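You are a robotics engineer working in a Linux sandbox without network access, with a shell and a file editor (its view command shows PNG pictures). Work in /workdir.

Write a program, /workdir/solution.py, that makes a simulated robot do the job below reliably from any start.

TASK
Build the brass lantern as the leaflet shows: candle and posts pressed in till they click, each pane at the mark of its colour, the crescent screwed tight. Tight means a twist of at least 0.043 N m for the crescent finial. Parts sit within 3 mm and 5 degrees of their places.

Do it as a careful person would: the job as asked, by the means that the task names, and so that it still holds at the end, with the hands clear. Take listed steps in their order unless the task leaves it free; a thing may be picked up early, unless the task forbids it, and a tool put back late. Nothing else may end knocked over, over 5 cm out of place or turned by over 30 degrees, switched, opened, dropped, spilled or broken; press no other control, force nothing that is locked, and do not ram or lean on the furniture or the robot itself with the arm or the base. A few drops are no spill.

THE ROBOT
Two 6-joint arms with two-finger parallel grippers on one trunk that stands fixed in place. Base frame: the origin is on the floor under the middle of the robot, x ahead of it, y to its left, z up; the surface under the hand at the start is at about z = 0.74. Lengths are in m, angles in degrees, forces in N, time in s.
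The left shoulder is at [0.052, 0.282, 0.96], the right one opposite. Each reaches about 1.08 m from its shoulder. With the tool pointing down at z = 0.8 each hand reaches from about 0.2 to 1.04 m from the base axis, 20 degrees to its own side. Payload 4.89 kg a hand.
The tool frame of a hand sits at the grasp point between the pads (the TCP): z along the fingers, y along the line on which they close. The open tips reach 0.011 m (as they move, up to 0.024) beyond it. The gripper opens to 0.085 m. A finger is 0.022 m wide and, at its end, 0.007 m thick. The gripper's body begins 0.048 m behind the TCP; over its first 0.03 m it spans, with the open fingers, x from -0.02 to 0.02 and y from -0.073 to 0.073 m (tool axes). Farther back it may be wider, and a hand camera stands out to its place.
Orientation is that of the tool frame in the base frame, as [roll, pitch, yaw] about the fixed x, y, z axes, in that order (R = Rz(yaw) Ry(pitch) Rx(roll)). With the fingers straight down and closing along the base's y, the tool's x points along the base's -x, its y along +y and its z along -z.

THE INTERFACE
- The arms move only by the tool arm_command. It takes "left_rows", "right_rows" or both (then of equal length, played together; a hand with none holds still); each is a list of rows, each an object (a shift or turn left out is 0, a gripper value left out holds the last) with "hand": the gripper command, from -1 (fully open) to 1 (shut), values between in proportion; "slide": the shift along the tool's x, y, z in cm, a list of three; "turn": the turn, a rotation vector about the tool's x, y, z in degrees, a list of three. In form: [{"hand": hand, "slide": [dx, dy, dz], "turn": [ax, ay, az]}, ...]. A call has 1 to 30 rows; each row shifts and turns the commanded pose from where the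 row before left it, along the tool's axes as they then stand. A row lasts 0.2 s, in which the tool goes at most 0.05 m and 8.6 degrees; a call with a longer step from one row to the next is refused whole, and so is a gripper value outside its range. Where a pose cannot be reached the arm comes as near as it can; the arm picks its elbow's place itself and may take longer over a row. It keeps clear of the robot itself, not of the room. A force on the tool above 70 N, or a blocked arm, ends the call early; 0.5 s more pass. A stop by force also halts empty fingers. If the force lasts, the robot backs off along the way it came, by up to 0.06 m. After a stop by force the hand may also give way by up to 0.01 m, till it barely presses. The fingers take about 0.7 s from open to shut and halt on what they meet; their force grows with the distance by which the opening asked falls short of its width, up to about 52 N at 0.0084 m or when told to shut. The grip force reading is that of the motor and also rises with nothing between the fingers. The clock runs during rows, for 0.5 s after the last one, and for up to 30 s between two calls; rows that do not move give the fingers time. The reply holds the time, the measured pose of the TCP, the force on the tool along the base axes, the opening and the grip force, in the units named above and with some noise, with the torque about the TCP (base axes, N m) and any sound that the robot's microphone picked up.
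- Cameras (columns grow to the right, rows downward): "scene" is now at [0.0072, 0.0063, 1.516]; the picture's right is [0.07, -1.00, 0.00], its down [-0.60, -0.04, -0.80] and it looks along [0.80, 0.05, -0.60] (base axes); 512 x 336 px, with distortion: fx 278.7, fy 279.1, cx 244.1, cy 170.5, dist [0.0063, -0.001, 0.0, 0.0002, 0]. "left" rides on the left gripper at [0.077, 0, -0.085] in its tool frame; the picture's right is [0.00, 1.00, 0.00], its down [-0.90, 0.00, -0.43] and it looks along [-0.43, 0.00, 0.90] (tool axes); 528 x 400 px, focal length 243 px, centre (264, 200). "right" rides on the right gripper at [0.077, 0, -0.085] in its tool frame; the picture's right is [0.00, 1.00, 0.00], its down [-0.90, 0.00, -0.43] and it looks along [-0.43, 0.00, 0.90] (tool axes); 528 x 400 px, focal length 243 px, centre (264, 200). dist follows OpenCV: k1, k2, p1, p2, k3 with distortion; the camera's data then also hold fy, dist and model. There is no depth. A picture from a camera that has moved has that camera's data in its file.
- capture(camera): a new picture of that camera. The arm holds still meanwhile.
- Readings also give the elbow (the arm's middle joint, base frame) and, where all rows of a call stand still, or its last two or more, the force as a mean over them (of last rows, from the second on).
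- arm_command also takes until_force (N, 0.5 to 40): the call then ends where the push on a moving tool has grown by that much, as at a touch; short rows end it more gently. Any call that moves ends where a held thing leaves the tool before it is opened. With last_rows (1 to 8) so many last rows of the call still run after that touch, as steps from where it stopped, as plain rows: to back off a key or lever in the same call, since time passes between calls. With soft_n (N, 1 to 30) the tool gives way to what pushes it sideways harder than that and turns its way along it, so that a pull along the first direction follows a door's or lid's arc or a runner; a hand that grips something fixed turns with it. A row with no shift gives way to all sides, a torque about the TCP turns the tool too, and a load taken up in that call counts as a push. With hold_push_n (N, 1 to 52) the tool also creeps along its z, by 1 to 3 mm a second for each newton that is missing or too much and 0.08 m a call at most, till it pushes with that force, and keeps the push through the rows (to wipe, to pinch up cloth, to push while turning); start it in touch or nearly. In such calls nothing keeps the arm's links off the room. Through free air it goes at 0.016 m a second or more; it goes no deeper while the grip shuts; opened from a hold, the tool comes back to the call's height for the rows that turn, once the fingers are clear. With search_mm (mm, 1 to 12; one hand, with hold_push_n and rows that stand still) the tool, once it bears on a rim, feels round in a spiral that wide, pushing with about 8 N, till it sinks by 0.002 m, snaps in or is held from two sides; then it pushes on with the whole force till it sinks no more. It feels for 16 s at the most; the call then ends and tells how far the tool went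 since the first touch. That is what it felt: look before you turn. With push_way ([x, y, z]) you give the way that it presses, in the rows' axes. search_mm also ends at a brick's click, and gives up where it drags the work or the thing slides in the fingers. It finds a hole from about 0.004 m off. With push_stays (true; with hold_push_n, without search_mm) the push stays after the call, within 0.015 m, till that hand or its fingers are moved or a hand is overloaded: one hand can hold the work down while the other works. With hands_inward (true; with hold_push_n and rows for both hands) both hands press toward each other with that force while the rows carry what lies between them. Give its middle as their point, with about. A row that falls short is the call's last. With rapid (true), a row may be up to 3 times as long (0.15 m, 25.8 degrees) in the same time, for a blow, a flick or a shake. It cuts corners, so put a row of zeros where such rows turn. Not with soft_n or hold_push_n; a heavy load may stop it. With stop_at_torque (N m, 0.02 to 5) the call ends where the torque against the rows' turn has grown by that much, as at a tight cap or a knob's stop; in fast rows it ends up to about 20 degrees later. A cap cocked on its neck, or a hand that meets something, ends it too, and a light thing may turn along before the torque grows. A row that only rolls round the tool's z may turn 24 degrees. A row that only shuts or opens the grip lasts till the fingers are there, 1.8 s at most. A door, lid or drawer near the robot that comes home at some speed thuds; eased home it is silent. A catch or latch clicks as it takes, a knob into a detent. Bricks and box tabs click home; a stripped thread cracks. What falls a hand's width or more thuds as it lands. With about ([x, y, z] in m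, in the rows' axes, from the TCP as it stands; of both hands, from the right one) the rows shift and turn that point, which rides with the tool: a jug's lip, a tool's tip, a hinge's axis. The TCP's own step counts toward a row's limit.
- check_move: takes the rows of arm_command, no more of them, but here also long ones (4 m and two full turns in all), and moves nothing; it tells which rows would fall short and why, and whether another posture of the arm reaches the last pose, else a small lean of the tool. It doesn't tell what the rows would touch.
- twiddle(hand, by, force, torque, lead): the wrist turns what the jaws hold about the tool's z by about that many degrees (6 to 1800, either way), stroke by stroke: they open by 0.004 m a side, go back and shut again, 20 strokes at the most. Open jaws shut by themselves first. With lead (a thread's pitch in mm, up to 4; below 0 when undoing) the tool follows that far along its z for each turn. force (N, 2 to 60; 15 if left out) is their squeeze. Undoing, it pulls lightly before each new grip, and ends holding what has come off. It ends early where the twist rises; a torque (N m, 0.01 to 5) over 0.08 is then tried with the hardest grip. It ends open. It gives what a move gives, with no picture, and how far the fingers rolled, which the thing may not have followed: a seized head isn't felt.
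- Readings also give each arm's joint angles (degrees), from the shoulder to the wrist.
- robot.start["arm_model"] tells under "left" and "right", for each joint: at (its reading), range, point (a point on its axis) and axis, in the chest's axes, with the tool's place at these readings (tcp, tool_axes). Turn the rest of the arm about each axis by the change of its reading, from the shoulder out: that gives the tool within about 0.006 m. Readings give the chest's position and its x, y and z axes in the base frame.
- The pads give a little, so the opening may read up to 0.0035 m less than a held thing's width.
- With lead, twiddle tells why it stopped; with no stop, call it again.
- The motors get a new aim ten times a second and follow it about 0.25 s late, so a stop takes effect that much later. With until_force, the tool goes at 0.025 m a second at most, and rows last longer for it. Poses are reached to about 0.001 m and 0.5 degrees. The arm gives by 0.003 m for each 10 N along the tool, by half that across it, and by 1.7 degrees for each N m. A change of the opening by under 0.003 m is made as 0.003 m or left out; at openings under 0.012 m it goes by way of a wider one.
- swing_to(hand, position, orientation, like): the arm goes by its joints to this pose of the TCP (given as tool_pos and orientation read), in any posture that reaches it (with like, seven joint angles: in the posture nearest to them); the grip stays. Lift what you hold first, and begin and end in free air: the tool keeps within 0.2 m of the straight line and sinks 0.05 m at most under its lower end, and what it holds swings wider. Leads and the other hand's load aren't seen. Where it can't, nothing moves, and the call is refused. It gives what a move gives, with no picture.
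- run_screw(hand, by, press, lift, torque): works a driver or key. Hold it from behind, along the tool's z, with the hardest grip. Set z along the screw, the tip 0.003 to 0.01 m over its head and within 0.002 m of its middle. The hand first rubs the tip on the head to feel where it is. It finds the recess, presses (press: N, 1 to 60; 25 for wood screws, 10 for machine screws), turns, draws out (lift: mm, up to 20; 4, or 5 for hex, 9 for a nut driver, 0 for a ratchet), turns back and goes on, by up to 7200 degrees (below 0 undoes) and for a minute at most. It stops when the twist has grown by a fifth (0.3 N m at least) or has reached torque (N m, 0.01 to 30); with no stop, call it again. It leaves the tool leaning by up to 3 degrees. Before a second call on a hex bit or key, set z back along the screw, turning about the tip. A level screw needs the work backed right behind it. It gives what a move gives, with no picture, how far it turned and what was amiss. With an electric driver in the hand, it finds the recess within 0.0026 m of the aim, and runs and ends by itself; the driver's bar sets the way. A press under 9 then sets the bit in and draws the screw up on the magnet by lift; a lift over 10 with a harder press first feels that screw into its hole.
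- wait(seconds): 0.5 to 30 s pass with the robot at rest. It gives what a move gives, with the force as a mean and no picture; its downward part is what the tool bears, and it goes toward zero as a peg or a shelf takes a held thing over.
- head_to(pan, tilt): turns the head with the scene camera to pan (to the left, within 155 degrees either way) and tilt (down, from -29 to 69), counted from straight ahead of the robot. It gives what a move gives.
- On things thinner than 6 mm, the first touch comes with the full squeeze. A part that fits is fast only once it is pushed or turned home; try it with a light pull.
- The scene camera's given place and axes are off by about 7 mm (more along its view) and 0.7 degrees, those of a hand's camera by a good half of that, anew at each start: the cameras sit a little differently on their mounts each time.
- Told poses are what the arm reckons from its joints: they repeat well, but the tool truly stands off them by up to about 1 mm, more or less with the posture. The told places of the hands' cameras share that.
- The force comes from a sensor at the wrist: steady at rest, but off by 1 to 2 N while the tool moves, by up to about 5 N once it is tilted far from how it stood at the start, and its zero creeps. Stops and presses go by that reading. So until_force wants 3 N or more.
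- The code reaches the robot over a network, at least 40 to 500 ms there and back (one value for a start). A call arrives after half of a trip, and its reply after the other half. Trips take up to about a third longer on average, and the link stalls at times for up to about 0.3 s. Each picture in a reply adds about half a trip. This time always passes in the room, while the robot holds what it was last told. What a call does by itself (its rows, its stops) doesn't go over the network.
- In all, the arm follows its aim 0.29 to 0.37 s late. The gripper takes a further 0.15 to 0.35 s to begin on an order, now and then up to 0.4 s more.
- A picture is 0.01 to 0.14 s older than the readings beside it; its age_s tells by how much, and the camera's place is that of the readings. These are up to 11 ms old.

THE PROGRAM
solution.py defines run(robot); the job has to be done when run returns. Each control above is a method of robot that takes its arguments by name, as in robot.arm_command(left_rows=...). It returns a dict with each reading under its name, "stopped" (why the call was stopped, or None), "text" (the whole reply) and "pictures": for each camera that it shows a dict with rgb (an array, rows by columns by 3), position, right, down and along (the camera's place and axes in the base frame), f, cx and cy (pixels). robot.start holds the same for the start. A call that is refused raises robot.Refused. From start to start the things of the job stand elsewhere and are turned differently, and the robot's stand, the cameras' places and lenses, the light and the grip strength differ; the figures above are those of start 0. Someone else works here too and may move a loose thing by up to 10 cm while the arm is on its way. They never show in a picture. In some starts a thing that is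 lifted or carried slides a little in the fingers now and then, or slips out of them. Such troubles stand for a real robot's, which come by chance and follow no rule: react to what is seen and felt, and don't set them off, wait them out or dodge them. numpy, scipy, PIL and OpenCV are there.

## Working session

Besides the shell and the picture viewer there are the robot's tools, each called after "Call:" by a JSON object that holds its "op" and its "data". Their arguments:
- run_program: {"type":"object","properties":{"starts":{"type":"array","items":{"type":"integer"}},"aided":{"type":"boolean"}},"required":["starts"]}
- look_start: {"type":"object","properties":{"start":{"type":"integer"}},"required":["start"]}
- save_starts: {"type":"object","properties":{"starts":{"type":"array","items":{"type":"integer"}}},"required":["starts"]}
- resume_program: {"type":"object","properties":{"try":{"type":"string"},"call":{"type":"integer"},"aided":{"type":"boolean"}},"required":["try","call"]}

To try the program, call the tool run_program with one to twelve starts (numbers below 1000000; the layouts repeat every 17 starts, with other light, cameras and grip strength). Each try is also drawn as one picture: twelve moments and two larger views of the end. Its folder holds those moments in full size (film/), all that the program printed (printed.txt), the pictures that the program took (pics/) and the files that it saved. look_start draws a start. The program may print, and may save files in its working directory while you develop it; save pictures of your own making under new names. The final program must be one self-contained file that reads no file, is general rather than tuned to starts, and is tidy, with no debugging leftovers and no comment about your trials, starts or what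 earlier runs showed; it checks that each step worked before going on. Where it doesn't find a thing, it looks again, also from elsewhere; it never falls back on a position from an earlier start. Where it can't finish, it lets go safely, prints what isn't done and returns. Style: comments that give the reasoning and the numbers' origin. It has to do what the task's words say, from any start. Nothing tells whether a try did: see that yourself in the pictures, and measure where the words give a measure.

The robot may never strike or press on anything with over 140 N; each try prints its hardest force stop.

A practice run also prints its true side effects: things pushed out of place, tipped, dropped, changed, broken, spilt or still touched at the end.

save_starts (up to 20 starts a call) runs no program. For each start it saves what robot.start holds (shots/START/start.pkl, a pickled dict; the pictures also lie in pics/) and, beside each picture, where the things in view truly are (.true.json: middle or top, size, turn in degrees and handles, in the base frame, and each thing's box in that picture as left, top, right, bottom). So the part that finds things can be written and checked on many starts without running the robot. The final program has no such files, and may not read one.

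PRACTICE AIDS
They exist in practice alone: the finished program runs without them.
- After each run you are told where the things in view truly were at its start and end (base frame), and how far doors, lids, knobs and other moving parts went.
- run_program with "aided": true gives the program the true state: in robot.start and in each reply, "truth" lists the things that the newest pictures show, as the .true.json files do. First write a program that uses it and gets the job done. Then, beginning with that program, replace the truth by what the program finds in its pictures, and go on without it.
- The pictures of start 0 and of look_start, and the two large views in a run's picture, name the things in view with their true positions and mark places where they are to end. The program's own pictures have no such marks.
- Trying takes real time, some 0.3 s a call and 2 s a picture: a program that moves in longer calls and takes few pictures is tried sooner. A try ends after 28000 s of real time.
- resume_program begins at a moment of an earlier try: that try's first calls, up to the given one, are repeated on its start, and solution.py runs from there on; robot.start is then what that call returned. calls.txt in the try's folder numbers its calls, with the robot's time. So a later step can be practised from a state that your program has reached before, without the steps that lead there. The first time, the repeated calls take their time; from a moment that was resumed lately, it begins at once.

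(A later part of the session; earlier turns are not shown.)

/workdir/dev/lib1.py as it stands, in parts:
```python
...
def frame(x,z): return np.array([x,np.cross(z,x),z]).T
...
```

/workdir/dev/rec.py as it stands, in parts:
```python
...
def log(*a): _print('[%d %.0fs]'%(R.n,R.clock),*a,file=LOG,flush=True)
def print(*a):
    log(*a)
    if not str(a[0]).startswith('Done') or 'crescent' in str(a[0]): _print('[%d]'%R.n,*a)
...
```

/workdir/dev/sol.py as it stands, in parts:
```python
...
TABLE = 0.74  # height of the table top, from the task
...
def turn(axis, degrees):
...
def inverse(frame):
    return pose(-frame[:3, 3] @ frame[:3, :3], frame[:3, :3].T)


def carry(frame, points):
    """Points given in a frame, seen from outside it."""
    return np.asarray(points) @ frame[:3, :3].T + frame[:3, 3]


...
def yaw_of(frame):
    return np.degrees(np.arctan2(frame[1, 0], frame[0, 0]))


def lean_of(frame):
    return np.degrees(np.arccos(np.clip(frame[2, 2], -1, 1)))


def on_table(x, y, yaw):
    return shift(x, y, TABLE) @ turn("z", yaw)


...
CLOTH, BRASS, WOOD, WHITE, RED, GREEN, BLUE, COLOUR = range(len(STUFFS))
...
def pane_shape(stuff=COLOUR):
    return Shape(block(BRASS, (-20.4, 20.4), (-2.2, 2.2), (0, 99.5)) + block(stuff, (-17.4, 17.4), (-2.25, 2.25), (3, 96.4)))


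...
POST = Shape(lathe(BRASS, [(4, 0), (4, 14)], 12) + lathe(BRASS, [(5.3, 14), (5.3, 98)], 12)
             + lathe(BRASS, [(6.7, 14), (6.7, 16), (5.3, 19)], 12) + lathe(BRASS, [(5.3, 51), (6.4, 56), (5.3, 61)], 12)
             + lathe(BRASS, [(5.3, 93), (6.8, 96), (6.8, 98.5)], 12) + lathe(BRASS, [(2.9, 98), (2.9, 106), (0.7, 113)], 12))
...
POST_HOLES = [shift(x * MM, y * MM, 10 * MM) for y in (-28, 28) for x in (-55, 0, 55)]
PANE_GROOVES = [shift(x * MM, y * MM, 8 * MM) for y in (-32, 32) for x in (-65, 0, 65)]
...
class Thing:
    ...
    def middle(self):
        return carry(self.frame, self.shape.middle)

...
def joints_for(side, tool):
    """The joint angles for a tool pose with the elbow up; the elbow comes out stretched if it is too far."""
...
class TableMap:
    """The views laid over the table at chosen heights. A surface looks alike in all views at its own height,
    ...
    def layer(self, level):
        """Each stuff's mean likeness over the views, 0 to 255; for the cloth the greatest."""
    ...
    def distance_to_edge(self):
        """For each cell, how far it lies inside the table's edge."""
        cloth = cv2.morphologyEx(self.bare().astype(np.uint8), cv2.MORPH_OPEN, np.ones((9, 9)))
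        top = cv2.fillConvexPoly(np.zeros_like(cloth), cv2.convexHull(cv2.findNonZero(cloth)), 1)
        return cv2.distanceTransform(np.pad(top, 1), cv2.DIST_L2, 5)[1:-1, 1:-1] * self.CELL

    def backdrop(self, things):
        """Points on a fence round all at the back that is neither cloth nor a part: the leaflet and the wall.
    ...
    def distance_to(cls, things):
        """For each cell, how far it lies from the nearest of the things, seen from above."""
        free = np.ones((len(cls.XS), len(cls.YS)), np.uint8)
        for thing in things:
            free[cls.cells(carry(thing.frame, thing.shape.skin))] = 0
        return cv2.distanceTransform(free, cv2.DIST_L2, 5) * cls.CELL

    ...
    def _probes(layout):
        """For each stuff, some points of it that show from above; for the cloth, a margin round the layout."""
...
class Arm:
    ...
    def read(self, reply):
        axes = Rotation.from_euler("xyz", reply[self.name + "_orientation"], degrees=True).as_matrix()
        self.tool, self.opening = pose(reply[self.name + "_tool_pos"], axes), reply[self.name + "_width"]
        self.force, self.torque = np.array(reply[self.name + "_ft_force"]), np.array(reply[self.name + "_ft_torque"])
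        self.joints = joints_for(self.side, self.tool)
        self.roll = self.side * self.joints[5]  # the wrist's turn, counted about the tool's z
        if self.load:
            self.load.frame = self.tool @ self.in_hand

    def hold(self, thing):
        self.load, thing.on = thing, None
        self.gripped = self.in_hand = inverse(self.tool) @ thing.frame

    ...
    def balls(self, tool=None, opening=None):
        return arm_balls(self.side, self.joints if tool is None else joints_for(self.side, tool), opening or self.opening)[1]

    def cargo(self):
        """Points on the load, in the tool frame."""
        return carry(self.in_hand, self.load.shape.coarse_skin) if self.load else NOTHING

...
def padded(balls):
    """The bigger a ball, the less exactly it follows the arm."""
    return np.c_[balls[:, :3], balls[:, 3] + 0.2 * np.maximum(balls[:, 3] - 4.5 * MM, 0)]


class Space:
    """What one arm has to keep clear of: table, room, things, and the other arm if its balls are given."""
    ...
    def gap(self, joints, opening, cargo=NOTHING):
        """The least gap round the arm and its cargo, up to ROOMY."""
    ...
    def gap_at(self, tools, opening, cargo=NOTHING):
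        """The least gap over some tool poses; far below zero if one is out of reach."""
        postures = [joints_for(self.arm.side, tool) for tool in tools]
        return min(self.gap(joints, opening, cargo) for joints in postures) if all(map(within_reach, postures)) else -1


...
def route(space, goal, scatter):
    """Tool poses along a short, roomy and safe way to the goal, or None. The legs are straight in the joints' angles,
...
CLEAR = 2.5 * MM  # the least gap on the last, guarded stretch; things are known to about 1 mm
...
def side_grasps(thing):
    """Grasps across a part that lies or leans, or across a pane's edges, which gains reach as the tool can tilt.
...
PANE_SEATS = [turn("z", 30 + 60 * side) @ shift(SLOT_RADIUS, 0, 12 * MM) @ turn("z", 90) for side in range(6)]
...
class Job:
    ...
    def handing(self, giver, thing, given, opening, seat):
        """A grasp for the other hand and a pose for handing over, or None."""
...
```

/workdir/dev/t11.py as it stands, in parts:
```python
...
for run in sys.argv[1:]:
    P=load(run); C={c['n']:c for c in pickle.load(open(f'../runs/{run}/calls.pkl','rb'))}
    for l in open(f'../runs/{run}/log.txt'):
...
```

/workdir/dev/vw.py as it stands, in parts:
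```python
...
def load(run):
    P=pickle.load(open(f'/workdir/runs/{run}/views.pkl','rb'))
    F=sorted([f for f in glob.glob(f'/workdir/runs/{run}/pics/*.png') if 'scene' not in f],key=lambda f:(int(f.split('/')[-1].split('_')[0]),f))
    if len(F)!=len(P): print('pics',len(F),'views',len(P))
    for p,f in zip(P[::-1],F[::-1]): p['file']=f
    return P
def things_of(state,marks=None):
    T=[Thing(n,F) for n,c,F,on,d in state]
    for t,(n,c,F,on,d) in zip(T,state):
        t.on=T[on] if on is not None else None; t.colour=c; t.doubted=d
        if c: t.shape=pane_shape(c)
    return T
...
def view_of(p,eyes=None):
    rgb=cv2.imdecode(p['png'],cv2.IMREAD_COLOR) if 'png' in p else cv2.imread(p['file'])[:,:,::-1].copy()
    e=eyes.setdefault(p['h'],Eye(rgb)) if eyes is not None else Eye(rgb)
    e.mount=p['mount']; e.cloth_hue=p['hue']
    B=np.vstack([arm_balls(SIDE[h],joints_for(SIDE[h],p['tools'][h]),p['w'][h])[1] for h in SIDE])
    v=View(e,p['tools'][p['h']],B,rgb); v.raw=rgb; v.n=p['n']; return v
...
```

View /workdir/view/a.png

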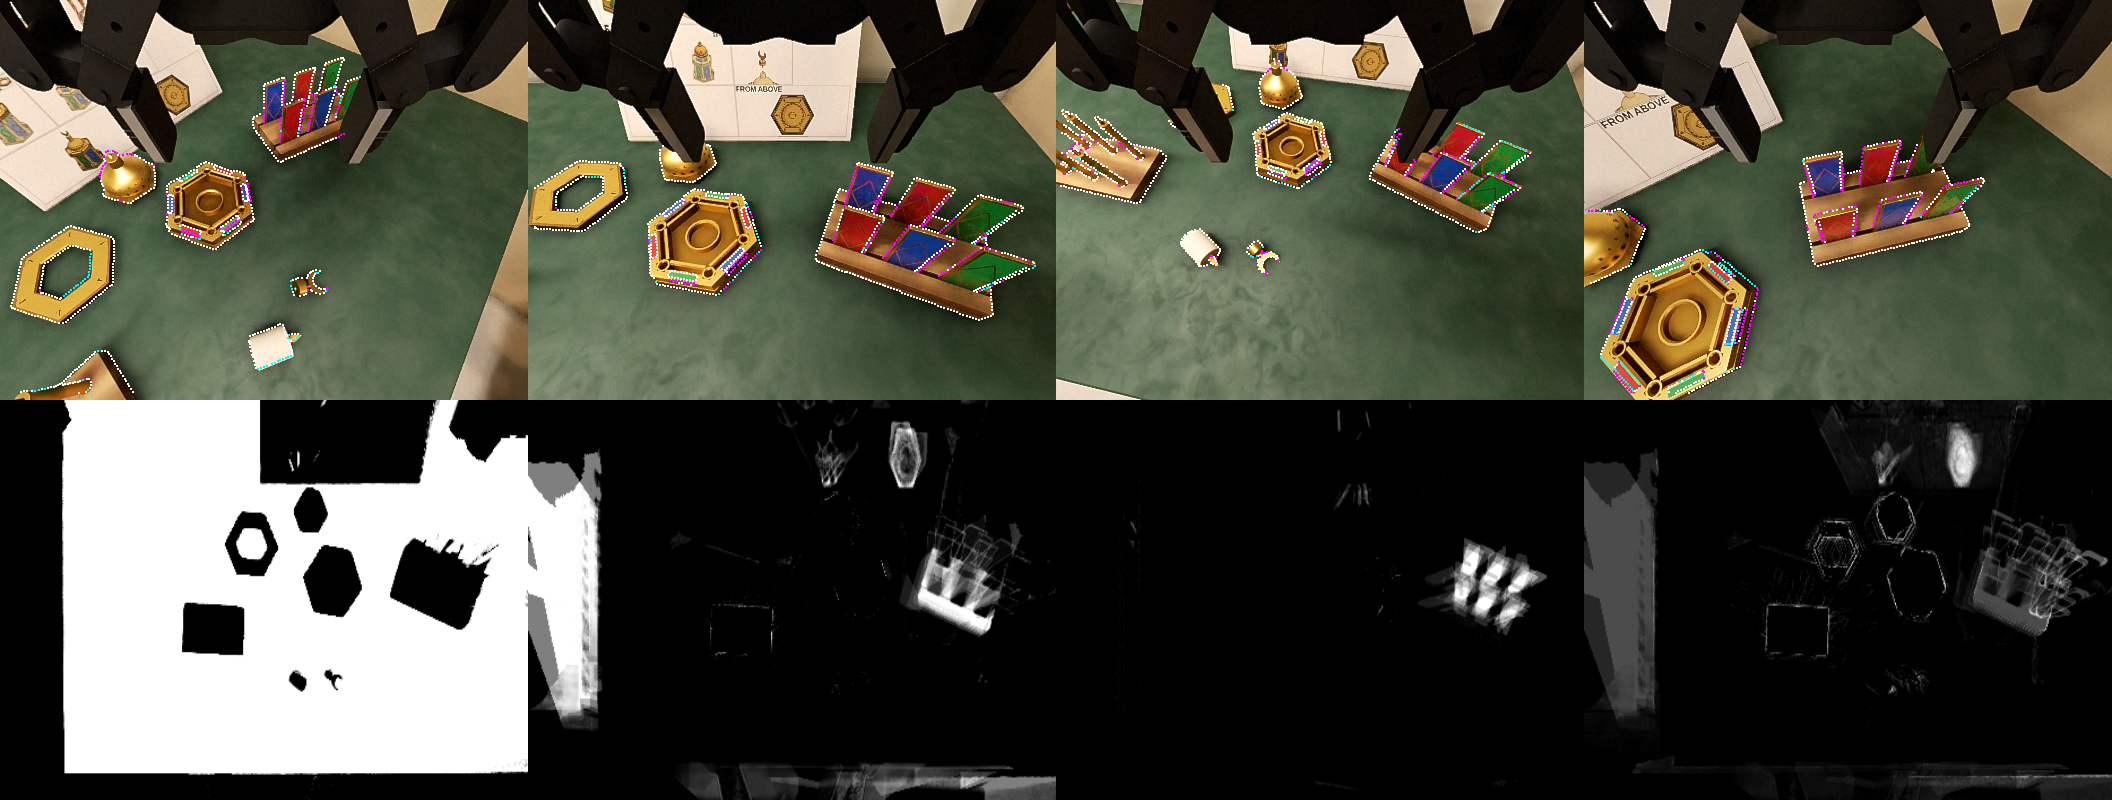

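```bash
cd /workdir/dev && export OMP_NUM_THREADS=1 OPENBLAS_NUM_THREADS=1 && cat > t31.py <<'EOF'
# map scores: true peak against the best false one, for several formulas
from vw import *
def terms(M,layout,period):
    probes=M._probes(layout); yaws=np.arange(0,period,6 if layout[0][0].radius>.04 else 12)
    pick=np.random.default_rng(0); probes['solid']=pick.choice(np.vstack([carry(f,s.core) for s,f in layout]),50)
    out={}
    for stuff,points in probes.items():
        A=np.zeros((len(yaws),len(M.XS),len(M.YS)),np.float32)
        for yaw,a in zip(yaws,A):
            cells=(carry(turn('z',yaw),points)/[M.CELL,M.CELL,M.LAYER]).round().astype(int); tot=np.zeros(a.shape,np.uint16)
            for i,j,l in cells: tot+=M.layer(l)[CLOTH if stuff=='solid' else stuff,i+M.PAD:,j+M.PAD:][:len(M.XS),:len(M.YS)]
            a[:]=tot/255/len(cells)
        out[stuff]=A
    return yaws,out
F={'old':(2,0),'1,2':(1,2),'1,4':(1,4),'2,3':(2,3),'1.5,6':(1.5,6)}
for run in sys.argv[1:]:
    P=load(run); eyes={}
    L=open(f'../runs/{run}/log.txt').read().split('\n'); n=int(L[0][1:].split()[0])
    V=[view_of(p,eyes) for p in P if p['n']<=n]
    q=next((p for p in P if not any(s[4] for s in p['state'])),P[-1]); T=things_of(q['state'])
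    for t in T: t.shape=t.kind.shape
    if 'start54' in run: T[2].frame=on_table(.897,-.448,-111)
    for h in eyes: eyes[h].mount=[p for p in P if p['h']==h][-1]['mount']
    row=[]
    for idx,kn in (((0,),[]),((1,2,3,4),T[:1]),((5,6),T[:5]+T[7:13]+(T[13:] if 'start54' not in run else []))):
        M=TableMap(V,kn)
        for k in idx:
            t=T[k]; rest=t.kind.rests[0]; per=t.kind.period if lean_of(rest)<1 else 360
            layout=[(t.shape,rest)]+([(POST,h) for h in POST_HOLES] if k==1 else [(pane_shape(),h) for h in PANE_GROOVES] if k==2 else [])
            yaws,A=terms(M,layout,per); spot=t.frame@inverse(rest)
            c=t.middle; ty=np.degrees(np.arctan2(*(t.frame[1::-1,2])))-np.degrees(np.arctan2(*rest[1::-1,2])) if per==360 else yaw_of(t.frame)
            near=np.hypot(M.XS[:,None]-c[0],M.YS-c[1])<.013; al=abs((yaws-ty+per/2)%per-per/2)<(13 if k in(1,2) else 400)
            far=np.hypot(M.XS[:,None]-c[0],M.YS-c[1])>.025; al2=abs((yaws-ty+per/2)%per-per/2)>(17 if k in(1,2) else 400)
            S=np.prod([A[s] for s in A if s not in(CLOTH,'solid')],0)**(1/(len(A)-2))*(M.distance_to(kn)>=.006)
            r=[]
            for a,b in F.values():
                X=S*A[CLOTH]**a*(1-A['solid'])**b; tr=X[al][:,near].max(); fa=max(X[:,far].max(),X[al2].max(initial=0)); r.append('%.2f/%.1f'%(tr,tr/max(fa,1e-3)))
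            print(run,'%-9s'%t.name,' '.join('%11s'%x for x in r),flush=True)
EOF
(python t31.py 024_start54 024_start58 024_start65 024_start53 024_start51 024_start56 024_start57 024_start61 > /tmp/a1.txt 2>&1 & sleep 3; python t31.py 024_start62 024_start63 024_start67 023_start35 023_start38 023_start42 023_start43 023_start47 023_start49 > /tmp/a2.txt 2>&1; wait); sort -k2,3 /tmp/a1.txt /tmp/a2.txt
```

```text
023_start35 base         0.60/2.2    0.57/2.2    0.55/2.5    0.56/2.6    0.53/2.7
024_start53 base         0.60/2.2    0.54/2.2    0.51/2.1    0.52/2.5    0.48/2.1
024_start67 base         0.60/2.4    0.55/2.1    0.53/2.1    0.54/2.4    0.51/2.2
023_start42 base         0.62/2.1    0.58/2.2    0.54/2.4    0.56/2.6    0.51/2.5
024_start63 base         0.62/2.1    0.58/2.2    0.55/2.2    0.56/2.5    0.51/2.3
024_start51 base         0.62/2.2    0.55/2.0    0.52/2.0    0.53/2.2    0.49/2.1
023_start38 base         0.62/2.3    0.59/2.3    0.57/2.2    0.58/2.6    0.54/2.3
024_start62 base         0.62/2.7    0.60/2.4    0.58/2.4    0.59/2.7    0.55/2.6
023_start49 base         0.63/2.3    0.59/2.4    0.57/2.7    0.58/2.9    0.55/2.9
023_start43 base         0.64/2.4    0.59/2.2    0.55/2.0    0.57/2.4    0.51/2.0
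024_start65 base         0.66/2.3    0.62/2.4    0.58/2.6    0.60/2.7    0.56/3.1
024_start56 base         0.66/2.5    0.63/2.2    0.60/2.2    0.61/2.5    0.57/2.3
024_start54 base         0.67/2.3    0.59/2.2    0.56/2.3    0.57/2.4    0.52/2.6
023_start47 base         0.67/2.4    0.63/2.5    0.59/2.7    0.61/2.8    0.56/2.8
024_start57 base         0.67/2.5    0.64/2.5    0.64/2.7    0.64/3.0    0.64/3.0
024_start61 base         0.68/2.4    0.64/2.6    0.62/2.7    0.63/3.0    0.61/2.9
024_start58 base         0.70/2.3    0.63/2.2    0.56/2.1    0.58/2.4    0.50/2.1
023_start35 candle       0.59/1.7    0.53/1.2    0.51/1.2    0.51/2.1    0.51/1.6
024_start58 candle       0.64/1.7    0.62/1.5    0.60/1.4    0.60/2.6    0.58/1.9
023_start42 candle       0.65/1.8    0.65/1.7    0.65/1.7    0.65/2.7    0.65/2.3
023_start47 candle       0.66/1.6    0.64/1.6    0.62/1.5    0.63/2.5    0.60/2.0
023_start49 candle       0.66/1.6    0.65/1.5    0.65/1.5    0.65/1.9    0.65/2.0
024_start67 candle       0.70/1.9    0.70/1.6    0.70/1.6    0.70/2.2    0.70/2.1
024_start63 candle       0.71/1.8    0.70/1.8    0.70/1.8    0.70/3.2    0.70/2.4
024_start65 candle       0.72/2.2    0.68/1.6    0.66/1.6    0.67/2.8    0.63/2.0
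024_start56 candle       0.73/1.9    0.72/1.6    0.71/1.6    0.71/2.6    0.69/2.1
024_start57 candle       0.73/1.9    0.70/1.6    0.68/1.6    0.69/2.6    0.67/2.0
024_start62 candle       0.73/1.9    0.73/1.6    0.72/1.6    0.72/2.3    0.72/2.1
024_start54 candle       0.73/2.0    0.71/1.7    0.69/1.6    0.70/2.8    0.67/2.1
024_start53 candle       0.74/1.8    0.71/1.7    0.68/1.6    0.69/2.8    0.65/2.1
024_start61 candle       0.75/1.7    0.74/1.8    0.74/1.8    0.74/3.0    0.74/2.3
023_start38 candle       0.75/1.9    0.72/1.8    0.72/1.8    0.72/2.9    0.72/2.3
023_start43 candle       0.78/2.0    0.75/1.7    0.73/1.7    0.74/2.9    0.71/2.2
024_start51 candle       0.78/2.1    0.74/1.8    0.71/1.7    0.73/2.7    0.68/2.1
024_start67 crown        0.86/2.7    0.86/4.7    0.86/4.7    0.86/7.5    0.86/5.9
024_start58 crown        0.87/2.3    0.85/4.2    0.82/4.8    0.83/6.8    0.82/6.8
024_start51 crown        0.87/2.5    0.82/4.2    0.78/4.1    0.80/7.0    0.77/5.3
024_start65 crown        0.87/2.6    0.81/4.1    0.80/4.5    0.80/6.8    0.80/6.1
024_start56 crown        0.88/2.7    0.88/4.3    0.88/4.6    0.86/6.8    0.86/5.9
023_start38 crown        0.89/2.5    0.85/5.0    0.82/5.5    0.83/8.6    0.82/7.8
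024_start53 crown        0.89/2.5    0.80/4.5    0.79/5.0    0.78/7.2    0.78/6.3
023_start35 crown        0.90/2.6    0.83/4.6    0.83/4.6    0.82/7.2    0.82/5.9
024_start63 crown        0.90/2.6    0.80/3.9    0.79/4.4    0.78/6.0    0.77/5.7
024_start54 crown        0.90/2.7    0.83/4.1    0.82/4.5    0.82/6.3    0.82/6.1
023_start49 crown        0.91/2.5    0.83/4.5    0.83/5.2    0.83/7.6    0.83/7.4
024_start62 crown        0.91/2.5    0.85/4.1    0.79/4.1    0.80/6.4    0.78/5.3
023_start47 crown        0.91/2.6    0.88/4.6    0.85/5.1    0.86/7.4    0.83/6.8
023_start42 crown        0.91/2.8    0.85/4.7    0.85/4.8    0.85/7.6    0.84/6.0
023_start43 crown        0.92/2.5    0.86/4.3    0.84/4.9    0.84/6.7    0.82/6.8
024_start61 crown        0.92/2.7    0.86/4.4    0.86/4.8    0.85/6.8    0.86/6.5
024_start57 crown        0.94/2.7    0.88/4.8    0.84/4.6    0.86/8.1    0.83/6.0
024_start56 dome         0.61/1.2    0.71/1.8    0.71/2.1    0.61/2.4    0.65/2.4
024_start57 dome         0.66/1.3    0.74/1.9    0.74/2.5    0.66/2.5    0.69/3.1
024_start63 dome         0.69/1.3    0.75/2.0    0.75/2.5    0.69/3.0    0.72/2.9
024_start51 dome         0.72/1.4    0.76/2.4    0.76/2.9    0.72/3.7    0.74/3.3
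024_start54 dome         0.74/1.5    0.76/1.9    0.76/2.3    0.74/2.8    0.74/3.3
023_start35 dome         0.76/1.4    0.78/2.1    0.78/2.8    0.76/3.1    0.77/3.1
024_start65 dome         0.76/1.4    0.77/1.9    0.77/2.7    0.74/3.1    0.75/3.3
024_start61 dome         0.78/1.5    0.78/2.1    0.78/2.8    0.78/3.2    0.78/3.3
024_start67 dome         0.78/1.5    0.78/2.3    0.78/2.7    0.78/3.5    0.78/3.1
023_start38 dome         0.79/1.5    0.80/2.4    0.80/2.8    0.79/3.5    0.79/3.3
023_start42 dome         0.79/1.6    0.78/1.8    0.78/2.1    0.78/2.8    0.78/3.1
024_start62 dome         0.80/1.4    0.81/2.2    0.81/3.0    0.80/3.1    0.80/3.5
023_start47 dome         0.80/1.6    0.80/2.4    0.80/2.9    0.80/3.8    0.80/3.5
023_start43 dome         0.83/1.5    0.84/2.1    0.84/2.9    0.83/3.3    0.83/3.4
024_start53 dome         0.84/1.6    0.84/2.2    0.84/3.1    0.84/3.3    0.84/3.7
023_start49 dome         0.85/1.7    0.85/2.3    0.85/3.1    0.85/3.7    0.85/3.8
024_start58 dome         0.87/1.7    0.87/2.5    0.87/3.1    0.87/3.5    0.87/3.9
024_start58 finial       0.51/1.2    0.55/1.3    0.55/1.6    0.43/1.3    0.48/1.8
023_start47 finial       0.54/1.2    0.51/1.7    0.48/2.3    0.49/2.0    0.45/3.2
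024_start63 finial       0.61/1.4    0.57/2.0    0.53/2.8    0.55/2.4    0.50/3.1
023_start35 finial       0.61/1.6    0.56/2.2    0.52/3.0    0.54/2.6    0.48/4.2
024_start57 finial       0.62/1.4    0.59/1.9    0.56/2.5    0.58/2.3    0.53/3.6
024_start61 finial       0.67/1.5    0.61/1.9    0.58/2.4    0.59/2.3    0.56/2.4
024_start51 finial       0.71/1.4    0.68/1.9    0.65/2.8    0.67/2.5    0.63/4.1
024_start54 finial       0.72/1.5    0.69/2.0    0.66/2.6    0.67/2.4    0.63/3.1
024_start65 finial       0.73/1.6    0.70/2.0    0.67/2.6    0.69/2.6    0.65/3.6
024_start53 finial       0.78/1.4    0.70/1.9    0.67/2.7    0.69/2.3    0.65/2.8
024_start62 finial       0.78/1.9    0.75/2.1    0.75/2.9    0.75/3.0    0.75/4.2
023_start38 finial       0.79/1.4    0.74/1.5    0.68/1.7    0.70/1.7    0.63/2.0
024_start67 finial       0.79/1.5    0.76/1.9    0.73/2.6    0.75/2.3    0.70/3.4
023_start49 finial       0.80/1.5    0.77/2.0    0.73/2.9    0.75/2.5    0.71/3.6
023_start42 finial       0.80/1.7    0.77/2.0    0.74/2.6    0.75/2.6    0.71/3.5
023_start43 finial       0.81/1.6    0.75/1.9    0.70/2.3    0.72/2.3    0.67/2.3
024_start56 finial       0.86/1.7    0.81/2.2    0.80/2.5    0.81/2.6    0.78/2.6
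023_start35 pane rack    0.53/1.7    0.53/2.0    0.53/2.4    0.53/2.5    0.53/3.2
023_start38 pane rack    0.42/1.4    0.46/1.7    0.46/2.1    0.42/2.0    0.44/2.6
023_start42 pane rack    0.51/1.8    0.52/2.0    0.52/2.3    0.51/2.6    0.51/3.0
023_start43 pane rack    0.35/1.3    0.44/1.4    0.44/1.4    0.35/1.5    0.39/1.5
023_start47 pane rack    0.43/1.4    0.46/1.7    0.46/2.0    0.43/2.2    0.44/2.5
023_start49 pane rack    0.53/1.7    0.53/1.9    0.53/2.4    0.53/2.5    0.53/3.1
024_start51 pane rack    0.52/1.9    0.52/1.9    0.52/2.3    0.51/2.6    0.51/3.0
024_start53 pane rack    0.48/1.7    0.50/1.8    0.50/1.9    0.48/2.1    0.49/2.2
024_start54 pane rack    0.15/0.7    0.26/1.1    0.26/1.1    0.15/1.1    0.20/1.1
024_start56 pane rack    0.41/1.6    0.47/1.8    0.47/2.0    0.41/2.2    0.44/2.3
024_start57 pane rack    0.37/1.5    0.44/1.5    0.44/1.6    0.37/1.7    0.39/1.8
024_start58 pane rack    0.19/0.8    0.31/1.2    0.31/1.2    0.19/1.2    0.24/1.2
024_start61 pane rack    0.47/1.7    0.48/1.9    0.48/2.1    0.47/2.5    0.47/2.6
024_start62 pane rack    0.53/1.8    0.53/2.0    0.53/2.3    0.53/2.6    0.53/2.9
024_start63 pane rack    0.43/1.5    0.46/1.5    0.46/1.6    0.43/1.8    0.45/1.8
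024_start65 pane rack    0.42/1.4    0.46/1.7    0.46/2.2    0.42/2.0    0.44/2.6
024_start67 pane rack    0.37/1.3    0.43/1.4    0.43/1.4    0.37/1.5    0.39/1.6
023_start35 post rack    0.70/1.8    0.70/2.0    0.70/2.3    0.70/2.6    0.70/2.8
023_start38 post rack    0.73/1.7    0.73/2.1    0.73/2.2    0.73/2.6    0.73/2.5
023_start42 post rack    0.72/1.9    0.72/2.1    0.72/2.7    0.72/3.0    0.72/3.5
023_start43 post rack    0.68/1.8    0.65/2.0    0.64/2.3    0.62/2.6    0.59/3.0
023_start47 post rack    0.72/1.9    0.72/2.2    0.72/2.4    0.72/3.0    0.72/2.9
023_start49 post rack    0.72/1.8    0.72/1.9    0.72/2.0    0.72/2.5    0.72/2.4
024_start51 post rack    0.71/1.9    0.71/2.3    0.71/2.8    0.71/3.2    0.71/4.0
024_start53 post rack    0.63/1.7    0.67/2.2    0.67/2.8    0.61/2.9    0.64/3.6
024_start54 post rack    0.70/1.8    0.68/2.2    0.68/2.9    0.68/3.2    0.68/4.2
024_start56 post rack    0.72/1.7    0.72/2.0    0.72/2.6    0.72/2.6    0.72/3.4
024_start57 post rack    0.72/1.7    0.72/2.2    0.72/2.7    0.72/2.9    0.72/3.7
024_start58 post rack    0.72/1.9    0.71/2.4    0.70/3.0    0.70/3.5    0.69/3.9
024_start61 post rack    0.72/1.7    0.73/2.0    0.73/2.5    0.72/2.6    0.72/3.4
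024_start62 post rack    0.55/1.6    0.61/1.8    0.61/2.1    0.53/2.4    0.57/2.6
024_start63 post rack    0.74/2.0    0.74/2.2    0.74/2.9    0.74/3.2    0.74/4.3
024_start65 post rack    0.72/1.9    0.72/1.8    0.72/1.8    0.72/2.4    0.72/2.1
024_start67 post rack    0.75/2.0    0.75/2.2    0.75/2.6    0.75/3.1    0.75/3.4
```

```bash
cd /workdir/dev && export OMP_NUM_THREADS=1 OPENBLAS_NUM_THREADS=1 && sed -i "s/^F=.*/F={'a':(1,6),'b':(.5,6),'c':(.25,6),'d':(0,6),'e':(.5,10)}/; s/(((0,),\[\]),((1,2,3,4),T\[:1\]),((5,6).*:$/(((0,),[]),((1,2),T[:1])):/" t31.py && (python t31.py 024_start54 024_start58 024_start65 024_start53 > /tmp/a1.txt 2>&1 & sleep 3; python t31.py 024_start62 024_start63 024_start67 023_start43 > /tmp/a2.txt 2>&1; wait); sort -k2,3 /tmp/a1.txt /tmp/a2.txt
```

```text
024_start53 base         0.48/1.9    0.48/1.8    0.48/1.7    0.48/1.7    0.48/1.8
023_start43 base         0.51/1.9    0.51/1.8    0.51/1.7    0.51/1.5    0.45/1.5
024_start58 base         0.51/1.9    0.51/1.7    0.53/1.7    0.55/1.6    0.45/1.5
024_start67 base         0.51/2.0    0.51/1.9    0.51/1.8    0.51/1.6    0.49/1.8
024_start63 base         0.51/2.2    0.51/1.9    0.51/1.8    0.51/1.6    0.46/1.7
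024_start54 base         0.52/2.4    0.52/2.0    0.52/1.9    0.52/1.5    0.47/1.8
024_start62 base         0.55/2.4    0.55/2.3    0.55/2.2    0.55/2.1    0.53/2.2
024_start65 base         0.56/3.0    0.56/2.9    0.56/2.8    0.56/2.6    0.52/2.9
023_start43 pane rack    0.44/1.5    0.49/1.5    0.52/1.5    0.55/1.5    0.49/1.6
024_start53 pane rack    0.50/2.0    0.51/1.9    0.51/1.7    0.52/1.6    0.51/2.1
024_start54 pane rack    0.26/1.1    0.35/1.1    0.41/1.1    0.47/1.1    0.35/1.2
024_start58 pane rack    0.31/1.2    0.41/1.2    0.47/1.2    0.54/1.2    0.41/1.2
024_start62 pane rack    0.53/2.6    0.53/2.3    0.53/2.2    0.53/2.0    0.53/3.0
024_start63 pane rack    0.46/1.7    0.49/1.6    0.51/1.5    0.54/1.5    0.49/1.7
024_start65 pane rack    0.46/2.5    0.49/2.2    0.50/2.0    0.52/1.9    0.49/2.4
024_start67 pane rack    0.43/1.4    0.47/1.3    0.51/1.3    0.54/1.2    0.47/1.3
023_start43 post rack    0.62/2.7    0.65/2.4    0.67/2.2    0.69/1.8    0.62/2.6
024_start53 post rack    0.67/2.9    0.70/2.3    0.71/2.0    0.73/1.7    0.69/2.3
024_start54 post rack    0.68/2.9    0.68/2.0    0.68/1.6    0.68/1.3    0.68/2.0
024_start58 post rack    0.69/3.0    0.69/2.0    0.69/1.6    0.69/1.3    0.67/2.0
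024_start62 post rack    0.61/2.4    0.65/2.1    0.67/1.8    0.70/1.6    0.65/2.1
024_start63 post rack    0.74/3.8    0.74/2.8    0.74/2.4    0.76/1.9    0.74/2.8
024_start65 post rack    0.72/1.8    0.72/1.6    0.72/1.4    0.72/1.2    0.72/1.6
024_start67 post rack    0.75/3.0    0.75/2.6    0.75/2.3    0.75/1.8    0.75/2.7
```

```bash
cd /workdir/dev && python vw.py 024_start67 389 391 393 395 -k 4 && cp ../view/a.png ../view/b.png && python vw.py 024_start63 530 532 535 557 -k 4 && python - <<'EOF'
import cv2,numpy as np
cv2.imwrite('../view/a.png',np.vstack([cv2.imread('../view/b.png'),cv2.imread('../view/a.png')]))
EOF
```

```text
389 right
391 right
393 right
395 right
530 right
532 right
535 right
559 left
```

View /workdir/view/a.png

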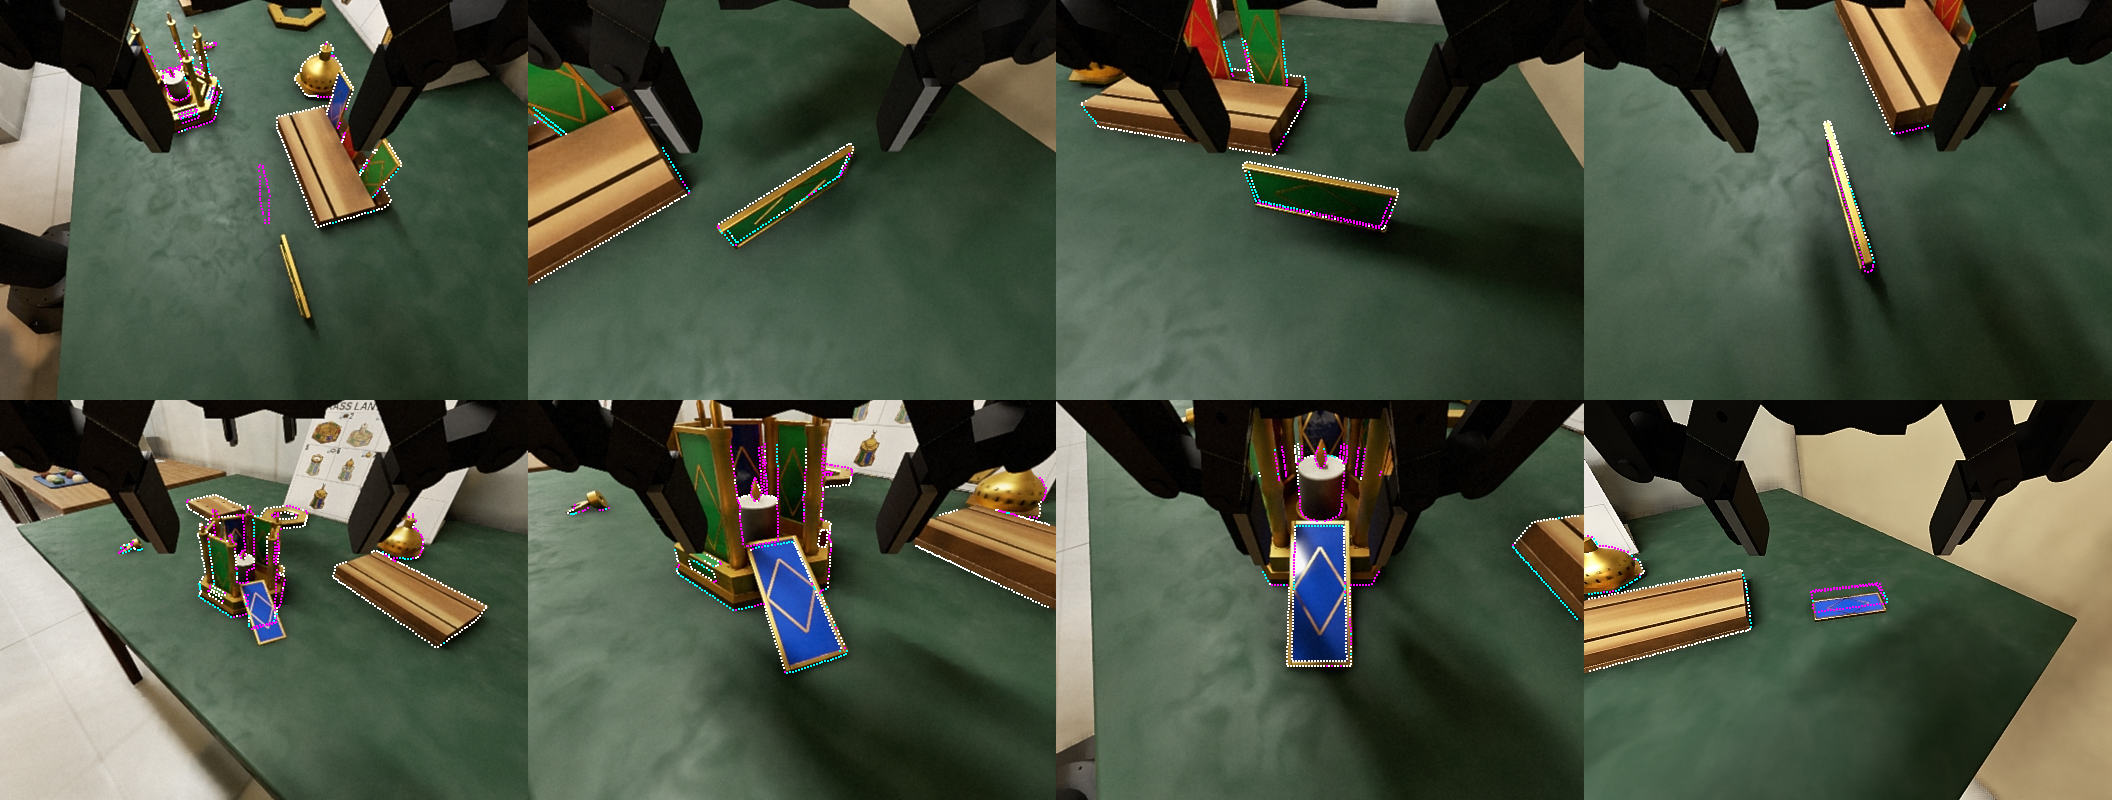

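```bash
cd /workdir/dev && export OMP_NUM_THREADS=1 OPENBLAS_NUM_THREADS=1 && cat > rp.py <<'EOF'
# rebuild a Job from a recorded view:  job=replay(run,n)
from vw import *
class Start:
    class Refused(Exception): pass
def reading(p):
    r={}
    for h,T in p['tools'].items():
        r[h+'_tool_pos']=T[:3,3].tolist(); r[h+'_orientation']=Rotation.from_matrix(T[:3,:3]).as_euler('xyz',degrees=True).tolist(); r[h+'_width']=p['w'][h]; r[h+'_ft_force']=r[h+'_ft_torque']=[0,0,0]
    r['pictures']={h:{'rgb':np.zeros((400,528,3),np.uint8)} for h in p['tools']}
    return r
def replay(run,n,call=None):
    P=load(run); p=[p for p in P if p['n']<=n][-1]
    R=Start(); R.start=reading(p); job=Job(R); c=job.cell
    for t,(nm,col,F,on,d) in zip(c.things,p['state']):
        t.frame,t.on,t.colour=F,c.things[on] if on is not None else None,col; t.doubted=False
        if col: t.shape=pane_shape(col)
    eyes={}; V=[view_of(q,eyes) for q in P if q['n']<=26]; q=next(q for q in P if not any(s[4] for s in q['state'])); T0=things_of(q['state'])
    M=TableMap(V,T0); c.floor,c.backdrop,c.to_edge=TABLE,M.backdrop(T0),M.distance_to_edge(); c.half_width=max(c.half_width,.22-min(t.middle[1] for t in T0))
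    for a in c.arms:
        if a.name in p['load']: a.hold(c.things[p['load'][a.name]])
    job.P=P; job.C=pickle.load(open(f'../runs/{run}/calls.pkl','rb'))
    return job
def goto(job,n):
    r=[c for c in job.C if c['n']<=n][-1]['r']
    for a in job.cell.arms: a.read(r)
EOF
cat > t32.py <<'EOF'
from rp import *
job=replay('024_start63',535); c=job.cell; L,R=c.arms
t=next(t for t in job.finder.panes if not t.on); goto(job,539); R.hold(t); goto(job,540)
print('half',c.half_width,'joints',R.joints)
seat=min(PANE_SEATS,key=lambda s:np.linalg.norm((job.base.frame@s)[:3,3]-t.middle))
g,frame=job.handing(R,t,inverse(R.in_hand),R.opening,seat); goal=frame@inverse(R.in_hand)
print('goal',goal[:3,3],joints_for(1,goal))
goto(job,542); sp=Space(c,R,beside=L.balls())
print('gap now',sp.gap(R.joints,R.opening,R.cargo())*1e3,'hand only',sp.gap(R.joints,R.opening)*1e3,'goal',sp.gap(joints_for(1,goal),R.opening,R.cargo())*1e3)
for sc in(0,20): w=route(sp,goal,sc); print(w and len(w))
job=replay('024_start63',559); c=job.cell; L,R=c.arms; t=next(t for t in job.finder.panes if not t.on)
t.frame=on_table(.722,-.446,150)@t.kind.rests[0]; print(t.frame[:3,2]); goto(job,556)
sp=Space(c,R,spared=[t]); sp.floor=TABLE-CLEAR
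for g in side_grasps(t)[:40]:
    T=t.frame@g.tool; B=padded(R.balls(T)); print(joints_for(1,T).round(),round(sp.gap_at([T],g.opening)*1e3,1),(abs(B[:,1])+B[:,3]).max().round(3),sp.width)
EOF
python t32.py; grep -c "dome didn't" ../runs/02*/log.txt ../runs/018*/log.txt| grep -v ":0"; grep -h -B3 "Done: dome" ../runs/024*/log.txt ../runs/023*/log.txt | cut -c1-200 | grep -v Done | grep -v "^--"
```

```text
half 0.59 joints [ 14.    36.77  97.92 140.29  83.45 -46.02]
goal [0.74 0.16 0.84] [19.6  72.43 26.91 80.68 40.72 66.28]
gap now 2.2994837204528675 hand only 10.649320612953748 goal 40.0
None
None
[0.5  0.87 0.  ]
[-15.  40.  97. 136.  90. -75.] -41.1 0.639 0.59
[-15.  40.  97. 136.  90. 105.] -41.1 0.639 0.59
[-14.  40.  96. 136.  90. -74.] -32.5 0.631 0.59
[-14.  40.  96. 136.  90. 106.] -32.5 0.631 0.59
[-17.  39.  98. 137.  90. -77.] -54.2 0.652 0.59
[-17.  39.  98. 137.  90. 103.] -54.2 0.652 0.59
[-13.  41.  94. 135.  90. -73.] -23.2 0.621 0.59
[-13.  41.  94. 135.  90. 107.] -23.2 0.621 0.59
[-12.  42.  93. 134.  90. -72.] -12.4 0.61 0.59
[-12.  42.  93. 134.  90. 108.] -12.4 0.61 0.59
[-10.  42.  91. 134.  90. -70.] -2.8 0.601 0.59
[-10.  42.  91. 134.  90. 110.] -2.8 0.601 0.59
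../runs/024_start57/log.txt:2
[550 1033s]  measure True fine [ 0.1  0.  -0.   0.  -0.1 -0.2] base [-0.2  0.1  0.1] 119/0.67 [('base', 623, 0.67)] truth (array([ 0.3,  0.8, -0.5]), 0)
[559 1048s]  press (np.True_, False) start [-1.   0.6] (0.1 0.4 1.1|0 -2 2) (-0.7 -0.3 1.0|-0 -1 6) (-0.7 -0.3 1.1|1 -1 2)
[564 1054s]  check dome 0.4 [[('dome', 76, 0.61), ('base', 707, 0.72)]] truth (array([ 0.8, -0.8,  0.3]), 0)
[634 1250s]  measure True fine [ 0.   0.  -0.2 -0.  -0.  -0. ] base [-0.1  0.3 -0.1] 128/0.57 [('base', 554, 0.65)] truth (array([ 1. , -0.1, -0. ]), 1)
[642 1264s]  press (np.True_, False) start [-0.5  0.1] (0.1 -0.4 0.3|0 0 4) (0.1 -0.3 0.3|0 1 2)
[647 1271s]  check dome 0.7 [[('dome', 96, 0.57), ('base', 556, 0.73)]] truth (array([0.9, 0.7, 0.6]), 0)
[539 1074s]  measure True fine [ 0.2  0.2 -0.2  0.1  0.  -0. ] base [-0.3  0.2 -0.3] 61/0.66 [('base', 426, 0.71)] truth (array([ 0. , -1.2, -0.6]), 1)
[548 1090s]  press (np.True_, False) start [ 0.9 -0.3] (-0.2 -0.0 1.1|1 -1 2) (-0.1 -0.1 1.0|1 -1 4) (-0.1 -0.1 1.0|1 -1 5)
[553 1096s]  check dome 0.6 [[('dome', 37, 0.63), ('base', 435, 0.76)]] truth (array([ 0.2, -2.2,  0.4]), 0)
[973 1832s]  press (False, False) start [ 0.6 -0.2] (0.3 0.3 4.3|0 -0 6) (0.4 0.3 4.3|-0 -0 7) (0.5 0.4 4.2|-1 -0 9) (0.4 0.1 4.2|0 2 6)
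[984 1848s]  press (np.True_, False) start [ 0.5 -0.4] (0.5 -0.0 3.2|2 1 3) (0.8 -0.0 0.8|1 0 0) (0.3 -0.2 -0.2|1 -0 4) (0.4 -0.3 -0.1|0 0 2)
[989 1854s]  check dome 0.9 [[('dome', 62, 0.41), ('base', 626, 0.6)]] truth (array([-0.1,  0.1,  0.9]), 0)
[594 1132s]  measure True fine [-0.   0.3 -0.1  0.1  0.1  0.4] base [-0.8  0.7 -0.2] 63/0.70 [('base', 510, 0.7)] truth (array([ 0.6,  0.1, -0.8]), 0)
[602 1146s]  press (np.True_, False) start [-0.4  0.2] (0.4 -0.0 0.6|0 1 5) (0.4 -0.0 0.7|0 1 1)
[607 1152s]  check dome 0.5 [[('dome', 48, 0.59), ('base', 495, 0.75)]] truth (array([ 0.2, -0.2,  0.3]), 0)
[558 1037s]  measure True fine [-0.   0.1 -0.   0.   0.1  0. ] base [ 0.2 -0.4  0.1] 132/0.53 [('base', 694, 0.64)] truth (array([-0.3,  0.3, -0.3]), 0)
[567 1052s]  press (np.True_, False) start [ 0.3 -0.5] (0.1 -0.0 0.4|0 -0 1) (-0.0 -0.5 0.3|1 -0 5) (-0.0 -0.5 0.3|1 -1 4)
[572 1058s]  check dome 0.9 [[('dome', 99, 0.63), ('base', 636, 0.71)]] truth (array([-0.1,  0. ,  0.4]), 0)
[546 1111s]  measure True fine [ 0.5 -0.1 -0.1 -0.1 -0.   0.1] base [-0.3 -0.7 -0.1] 107/0.47 [('base', 646, 0.56)] truth (array([-0.5, -1.5,  0.2]), 1)
[555 1125s]  press (np.True_, False) start [ 0.7 -0.4] (-0.0 -0.5 1.7|-1 -1 -0) (0.3 -0.2 0.3|0 0 4) (0.3 -0.2 0.3|0 0 4)
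[560 1132s]  check dome 0.3 [[('dome', 76, 0.51), ('base', 616, 0.58)]] truth (array([-0.2, -1. ,  1. ]), 0)
[611 1339s]  measure True fine [ 0.1  0.  -0.1 -0.  -0.  -0.1] base [-0.   0.2  0.1] 78/0.59 [('base', 573, 0.67)] truth (array([ 0.2,  0.2, -1. ]), 0)
[619 1354s]  press (np.True_, False) start [0.1 0.6] (0.5 0.3 0.8|-1 0 5) (0.5 0.3 0.8|-1 0 3)
[624 1361s]  check dome 0.7 [[('dome', 55, 0.41), ('base', 574, 0.72)]] truth (array([-0.2,  0.1,  0. ]), 0)
[701 1581s]  measure True fine [-0.   0.4  0.2 -0.   0.1  0.2] base [-0.2 -0.4 -0.1] 139/0.44 [('base', 597, 0.64)] truth (array([0.3, 0.3, 0.7]), 0)
[709 1598s]  press (np.True_, False) start [-0.7  0.5] (0.3 0.2 0.4|-0 1 6) (0.2 0.2 0.4|-0 0 3)
[714 1604s]  check dome 0.3 [[('dome', 97, 0.52), ('base', 566, 0.71)]] truth (array([-0.2, -0.5,  0.8]), 0)
[570 1068s]  measure True fine [ 0.4  0.1 -0.1  0.1 -0.1 -0.1] base [0.1 0.1 0.2] [[(137, 0.5), (557, 0.72)]]
[578 1083s]  press (np.True_, False) start [0.2 0.1] (0.1 -0.7 0.7|0 0 4) (0.1 -0.8 0.7|0 -0 2)
[583 1090s]  check dome 0.4 [[('dome', 91, 0.55), ('base', 606, 0.68)]] truth (array([ 0.1, -0.4, -0.1]), 0)
[545 898s]  measure True fine [ 0.4  0.1 -0.3 -0.  -0.  -0. ] base [ 0.3 -0.   0. ] [[(96, 0.45), (701, 0.66)]]
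[553 911s]  press (np.True_, False) start [-0.4 -0.6] (0.4 -0.3 0.8|0 -0 4) (0.4 -0.2 0.9|0 0 2)
[558 917s]  check dome 0.8 [[('dome', 77, 0.59), ('base', 658, 0.66)]] truth (array([ 0.5,  0.4, -0.8]), 0)
[564 1020s]  measure True fine [ 0.3  0.2 -0.3  0.1  0.  -0. ] base [0.3 0.  0.1] [[(57, 0.6), (498, 0.79)]]
[573 1036s]  press (np.True_, False) start [ 1.  -1.5] (-0.0 0.4 1.0|0 1 1) (-0.1 0.4 0.9|0 1 4) (-0.1 0.4 0.9|0 1 4)
[578 1042s]  check dome 0.6 [[('dome', 46, 0.5), ('base', 491, 0.84)]] truth (array([ 1. , -0.1,  0.3]), 0)
[568 1088s]  measure True fine [ 0.4 -0.2 -0.3 -0.  -0.1 -0. ] base [-0.3  0.3 -0.1] [[(90, 0.52), (570, 0.63)]]
[576 1103s]  press (np.True_, False) start [-0.1  0.3] (0.7 0.0 0.1|0 -1 4) (0.6 0.0 0.2|0 -0 2)
[581 1110s]  check dome 0.2 [[('dome', 55, 0.62), ('base', 548, 0.68)]] truth (array([-0.2, -0.1,  0.3]), 0)
[822 1494s]  measure True fine [-0.4  0.4 -0.5 -0.   0.2  0.1] base [-0.1  0.3  0.1] [[(70, 0.7), (536, 0.7)]]
[831 1510s]  press (np.True_, False) start [ 0.6 -0.2] (-0.0 0.3 0.9|0 0 1) (0.1 0.3 0.8|2 1 4) (0.1 0.3 0.7|1 1 4)
[836 1518s]  check dome 0.4 [[('dome', 44, 0.47), ('base', 521, 0.73)]] truth (array([ 0.1, -0.1,  0.2]), 0)
[543 945s]  measure True fine [ 0.3  0.1 -0.2  0.  -0.   0.1] base [ 0.   0.2 -0.1] [[(79, 0.77), (571, 0.62)]]
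[551 959s]  press (np.True_, False) start [-0.1  0.1] (0.0 0.4 1.1|0 1 4) (0.0 0.5 1.2|0 1 2)
[556 966s]  check dome 0.7 [[('dome', 48, 0.78), ('base', 557, 0.66)]] truth (array([-0.4, -0.1,  0.1]), 0)
[619 1210s]  measure True fine [ 0.1 -0.2 -0.1 -0.2  0.   0.1] base [-0.2  0.2  0. ] [[(135, 0.6), (670, 0.74)]]
[627 1225s]  press (np.True_, False) start [-0.1  0.1] (0.6 0.1 0.9|1 0 4) (0.6 0.1 1.0|0 -0 2)
[632 1233s]  check dome 0.5 [[('dome', 94, 0.58), ('base', 622, 0.72)]] truth (array([0.5, 0.3, 0.2]), 0)
[565 987s]  measure True fine [ 0.4 -0.2 -0.3 -0.1  0.   0.1] base [ 0.2  0.1 -0.1] [[(108, 0.51), (587, 0.68)]]
[573 1000s]  press (np.True_, False) start [1.  0.9] (-0.3 0.2 0.8|0 -0 4) (-0.3 0.3 0.9|0 0 2)
[578 1006s]  check dome 0.5 [[('dome', 72, 0.54), ('base', 725, 0.76)]] truth (array([0.1, 0.2, 0.3]), 0)
[719 1259s]  measure True fine [ 0.2  0.  -0.1  0.  -0.   0.5] base [-0.2 -0.3 -0.1] [[(68, 0.55), (585, 0.64)]]
[728 1275s]  press (np.True_, False) start [-0.5 -0.6] (-0.3 0.3 1.3|0 -0 1) (-0.5 0.2 1.1|-0 -1 4) (-0.5 0.3 1.1|-1 -1 4)
[733 1281s]  check dome 0.7 [[('dome', 44, 0.42), ('base', 553, 0.69)]] truth (array([-0. ,  0.3, -0.2]), 0)
[547 1064s]  measure True fine [-0.1 -0.1 -0.1 -0.   0.1  0.4] base [-0.   0.2 -0. ] [[(101, 0.55), (705, 0.68)]]
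[556 1081s]  press (np.True_, False) start [-0.2  0.8] (0.4 0.1 0.5|0 -0 1) (0.4 0.2 0.4|1 0 4) (0.4 0.2 0.4|1 0 4)
[561 1088s]  check dome 0.5 [[('dome', 79, 0.66), ('base', 659, 0.71)]] truth (array([ 0.3, -0.5,  0.4]), 0)
```

```bash
cd /workdir/dev && python vw.py 024_start57 717 718 721 722 -k 4 -c dome -s 3 -r 85 --next && cp ../view/a.png ../view/b.png && python vw.py 024_start57 717 718 721 722 -k 4 -c dome -s 3 -r 85 --raw && python - <<'EOF'
import cv2,numpy as np
cv2.imwrite('../view/a.png',np.vstack([cv2.imread('../view/b.png'),cv2.imread('../view/a.png')]))
EOF
```

```text
717 right
718 left
721 right
722 left
717 right
718 left
721 right
722 left
```

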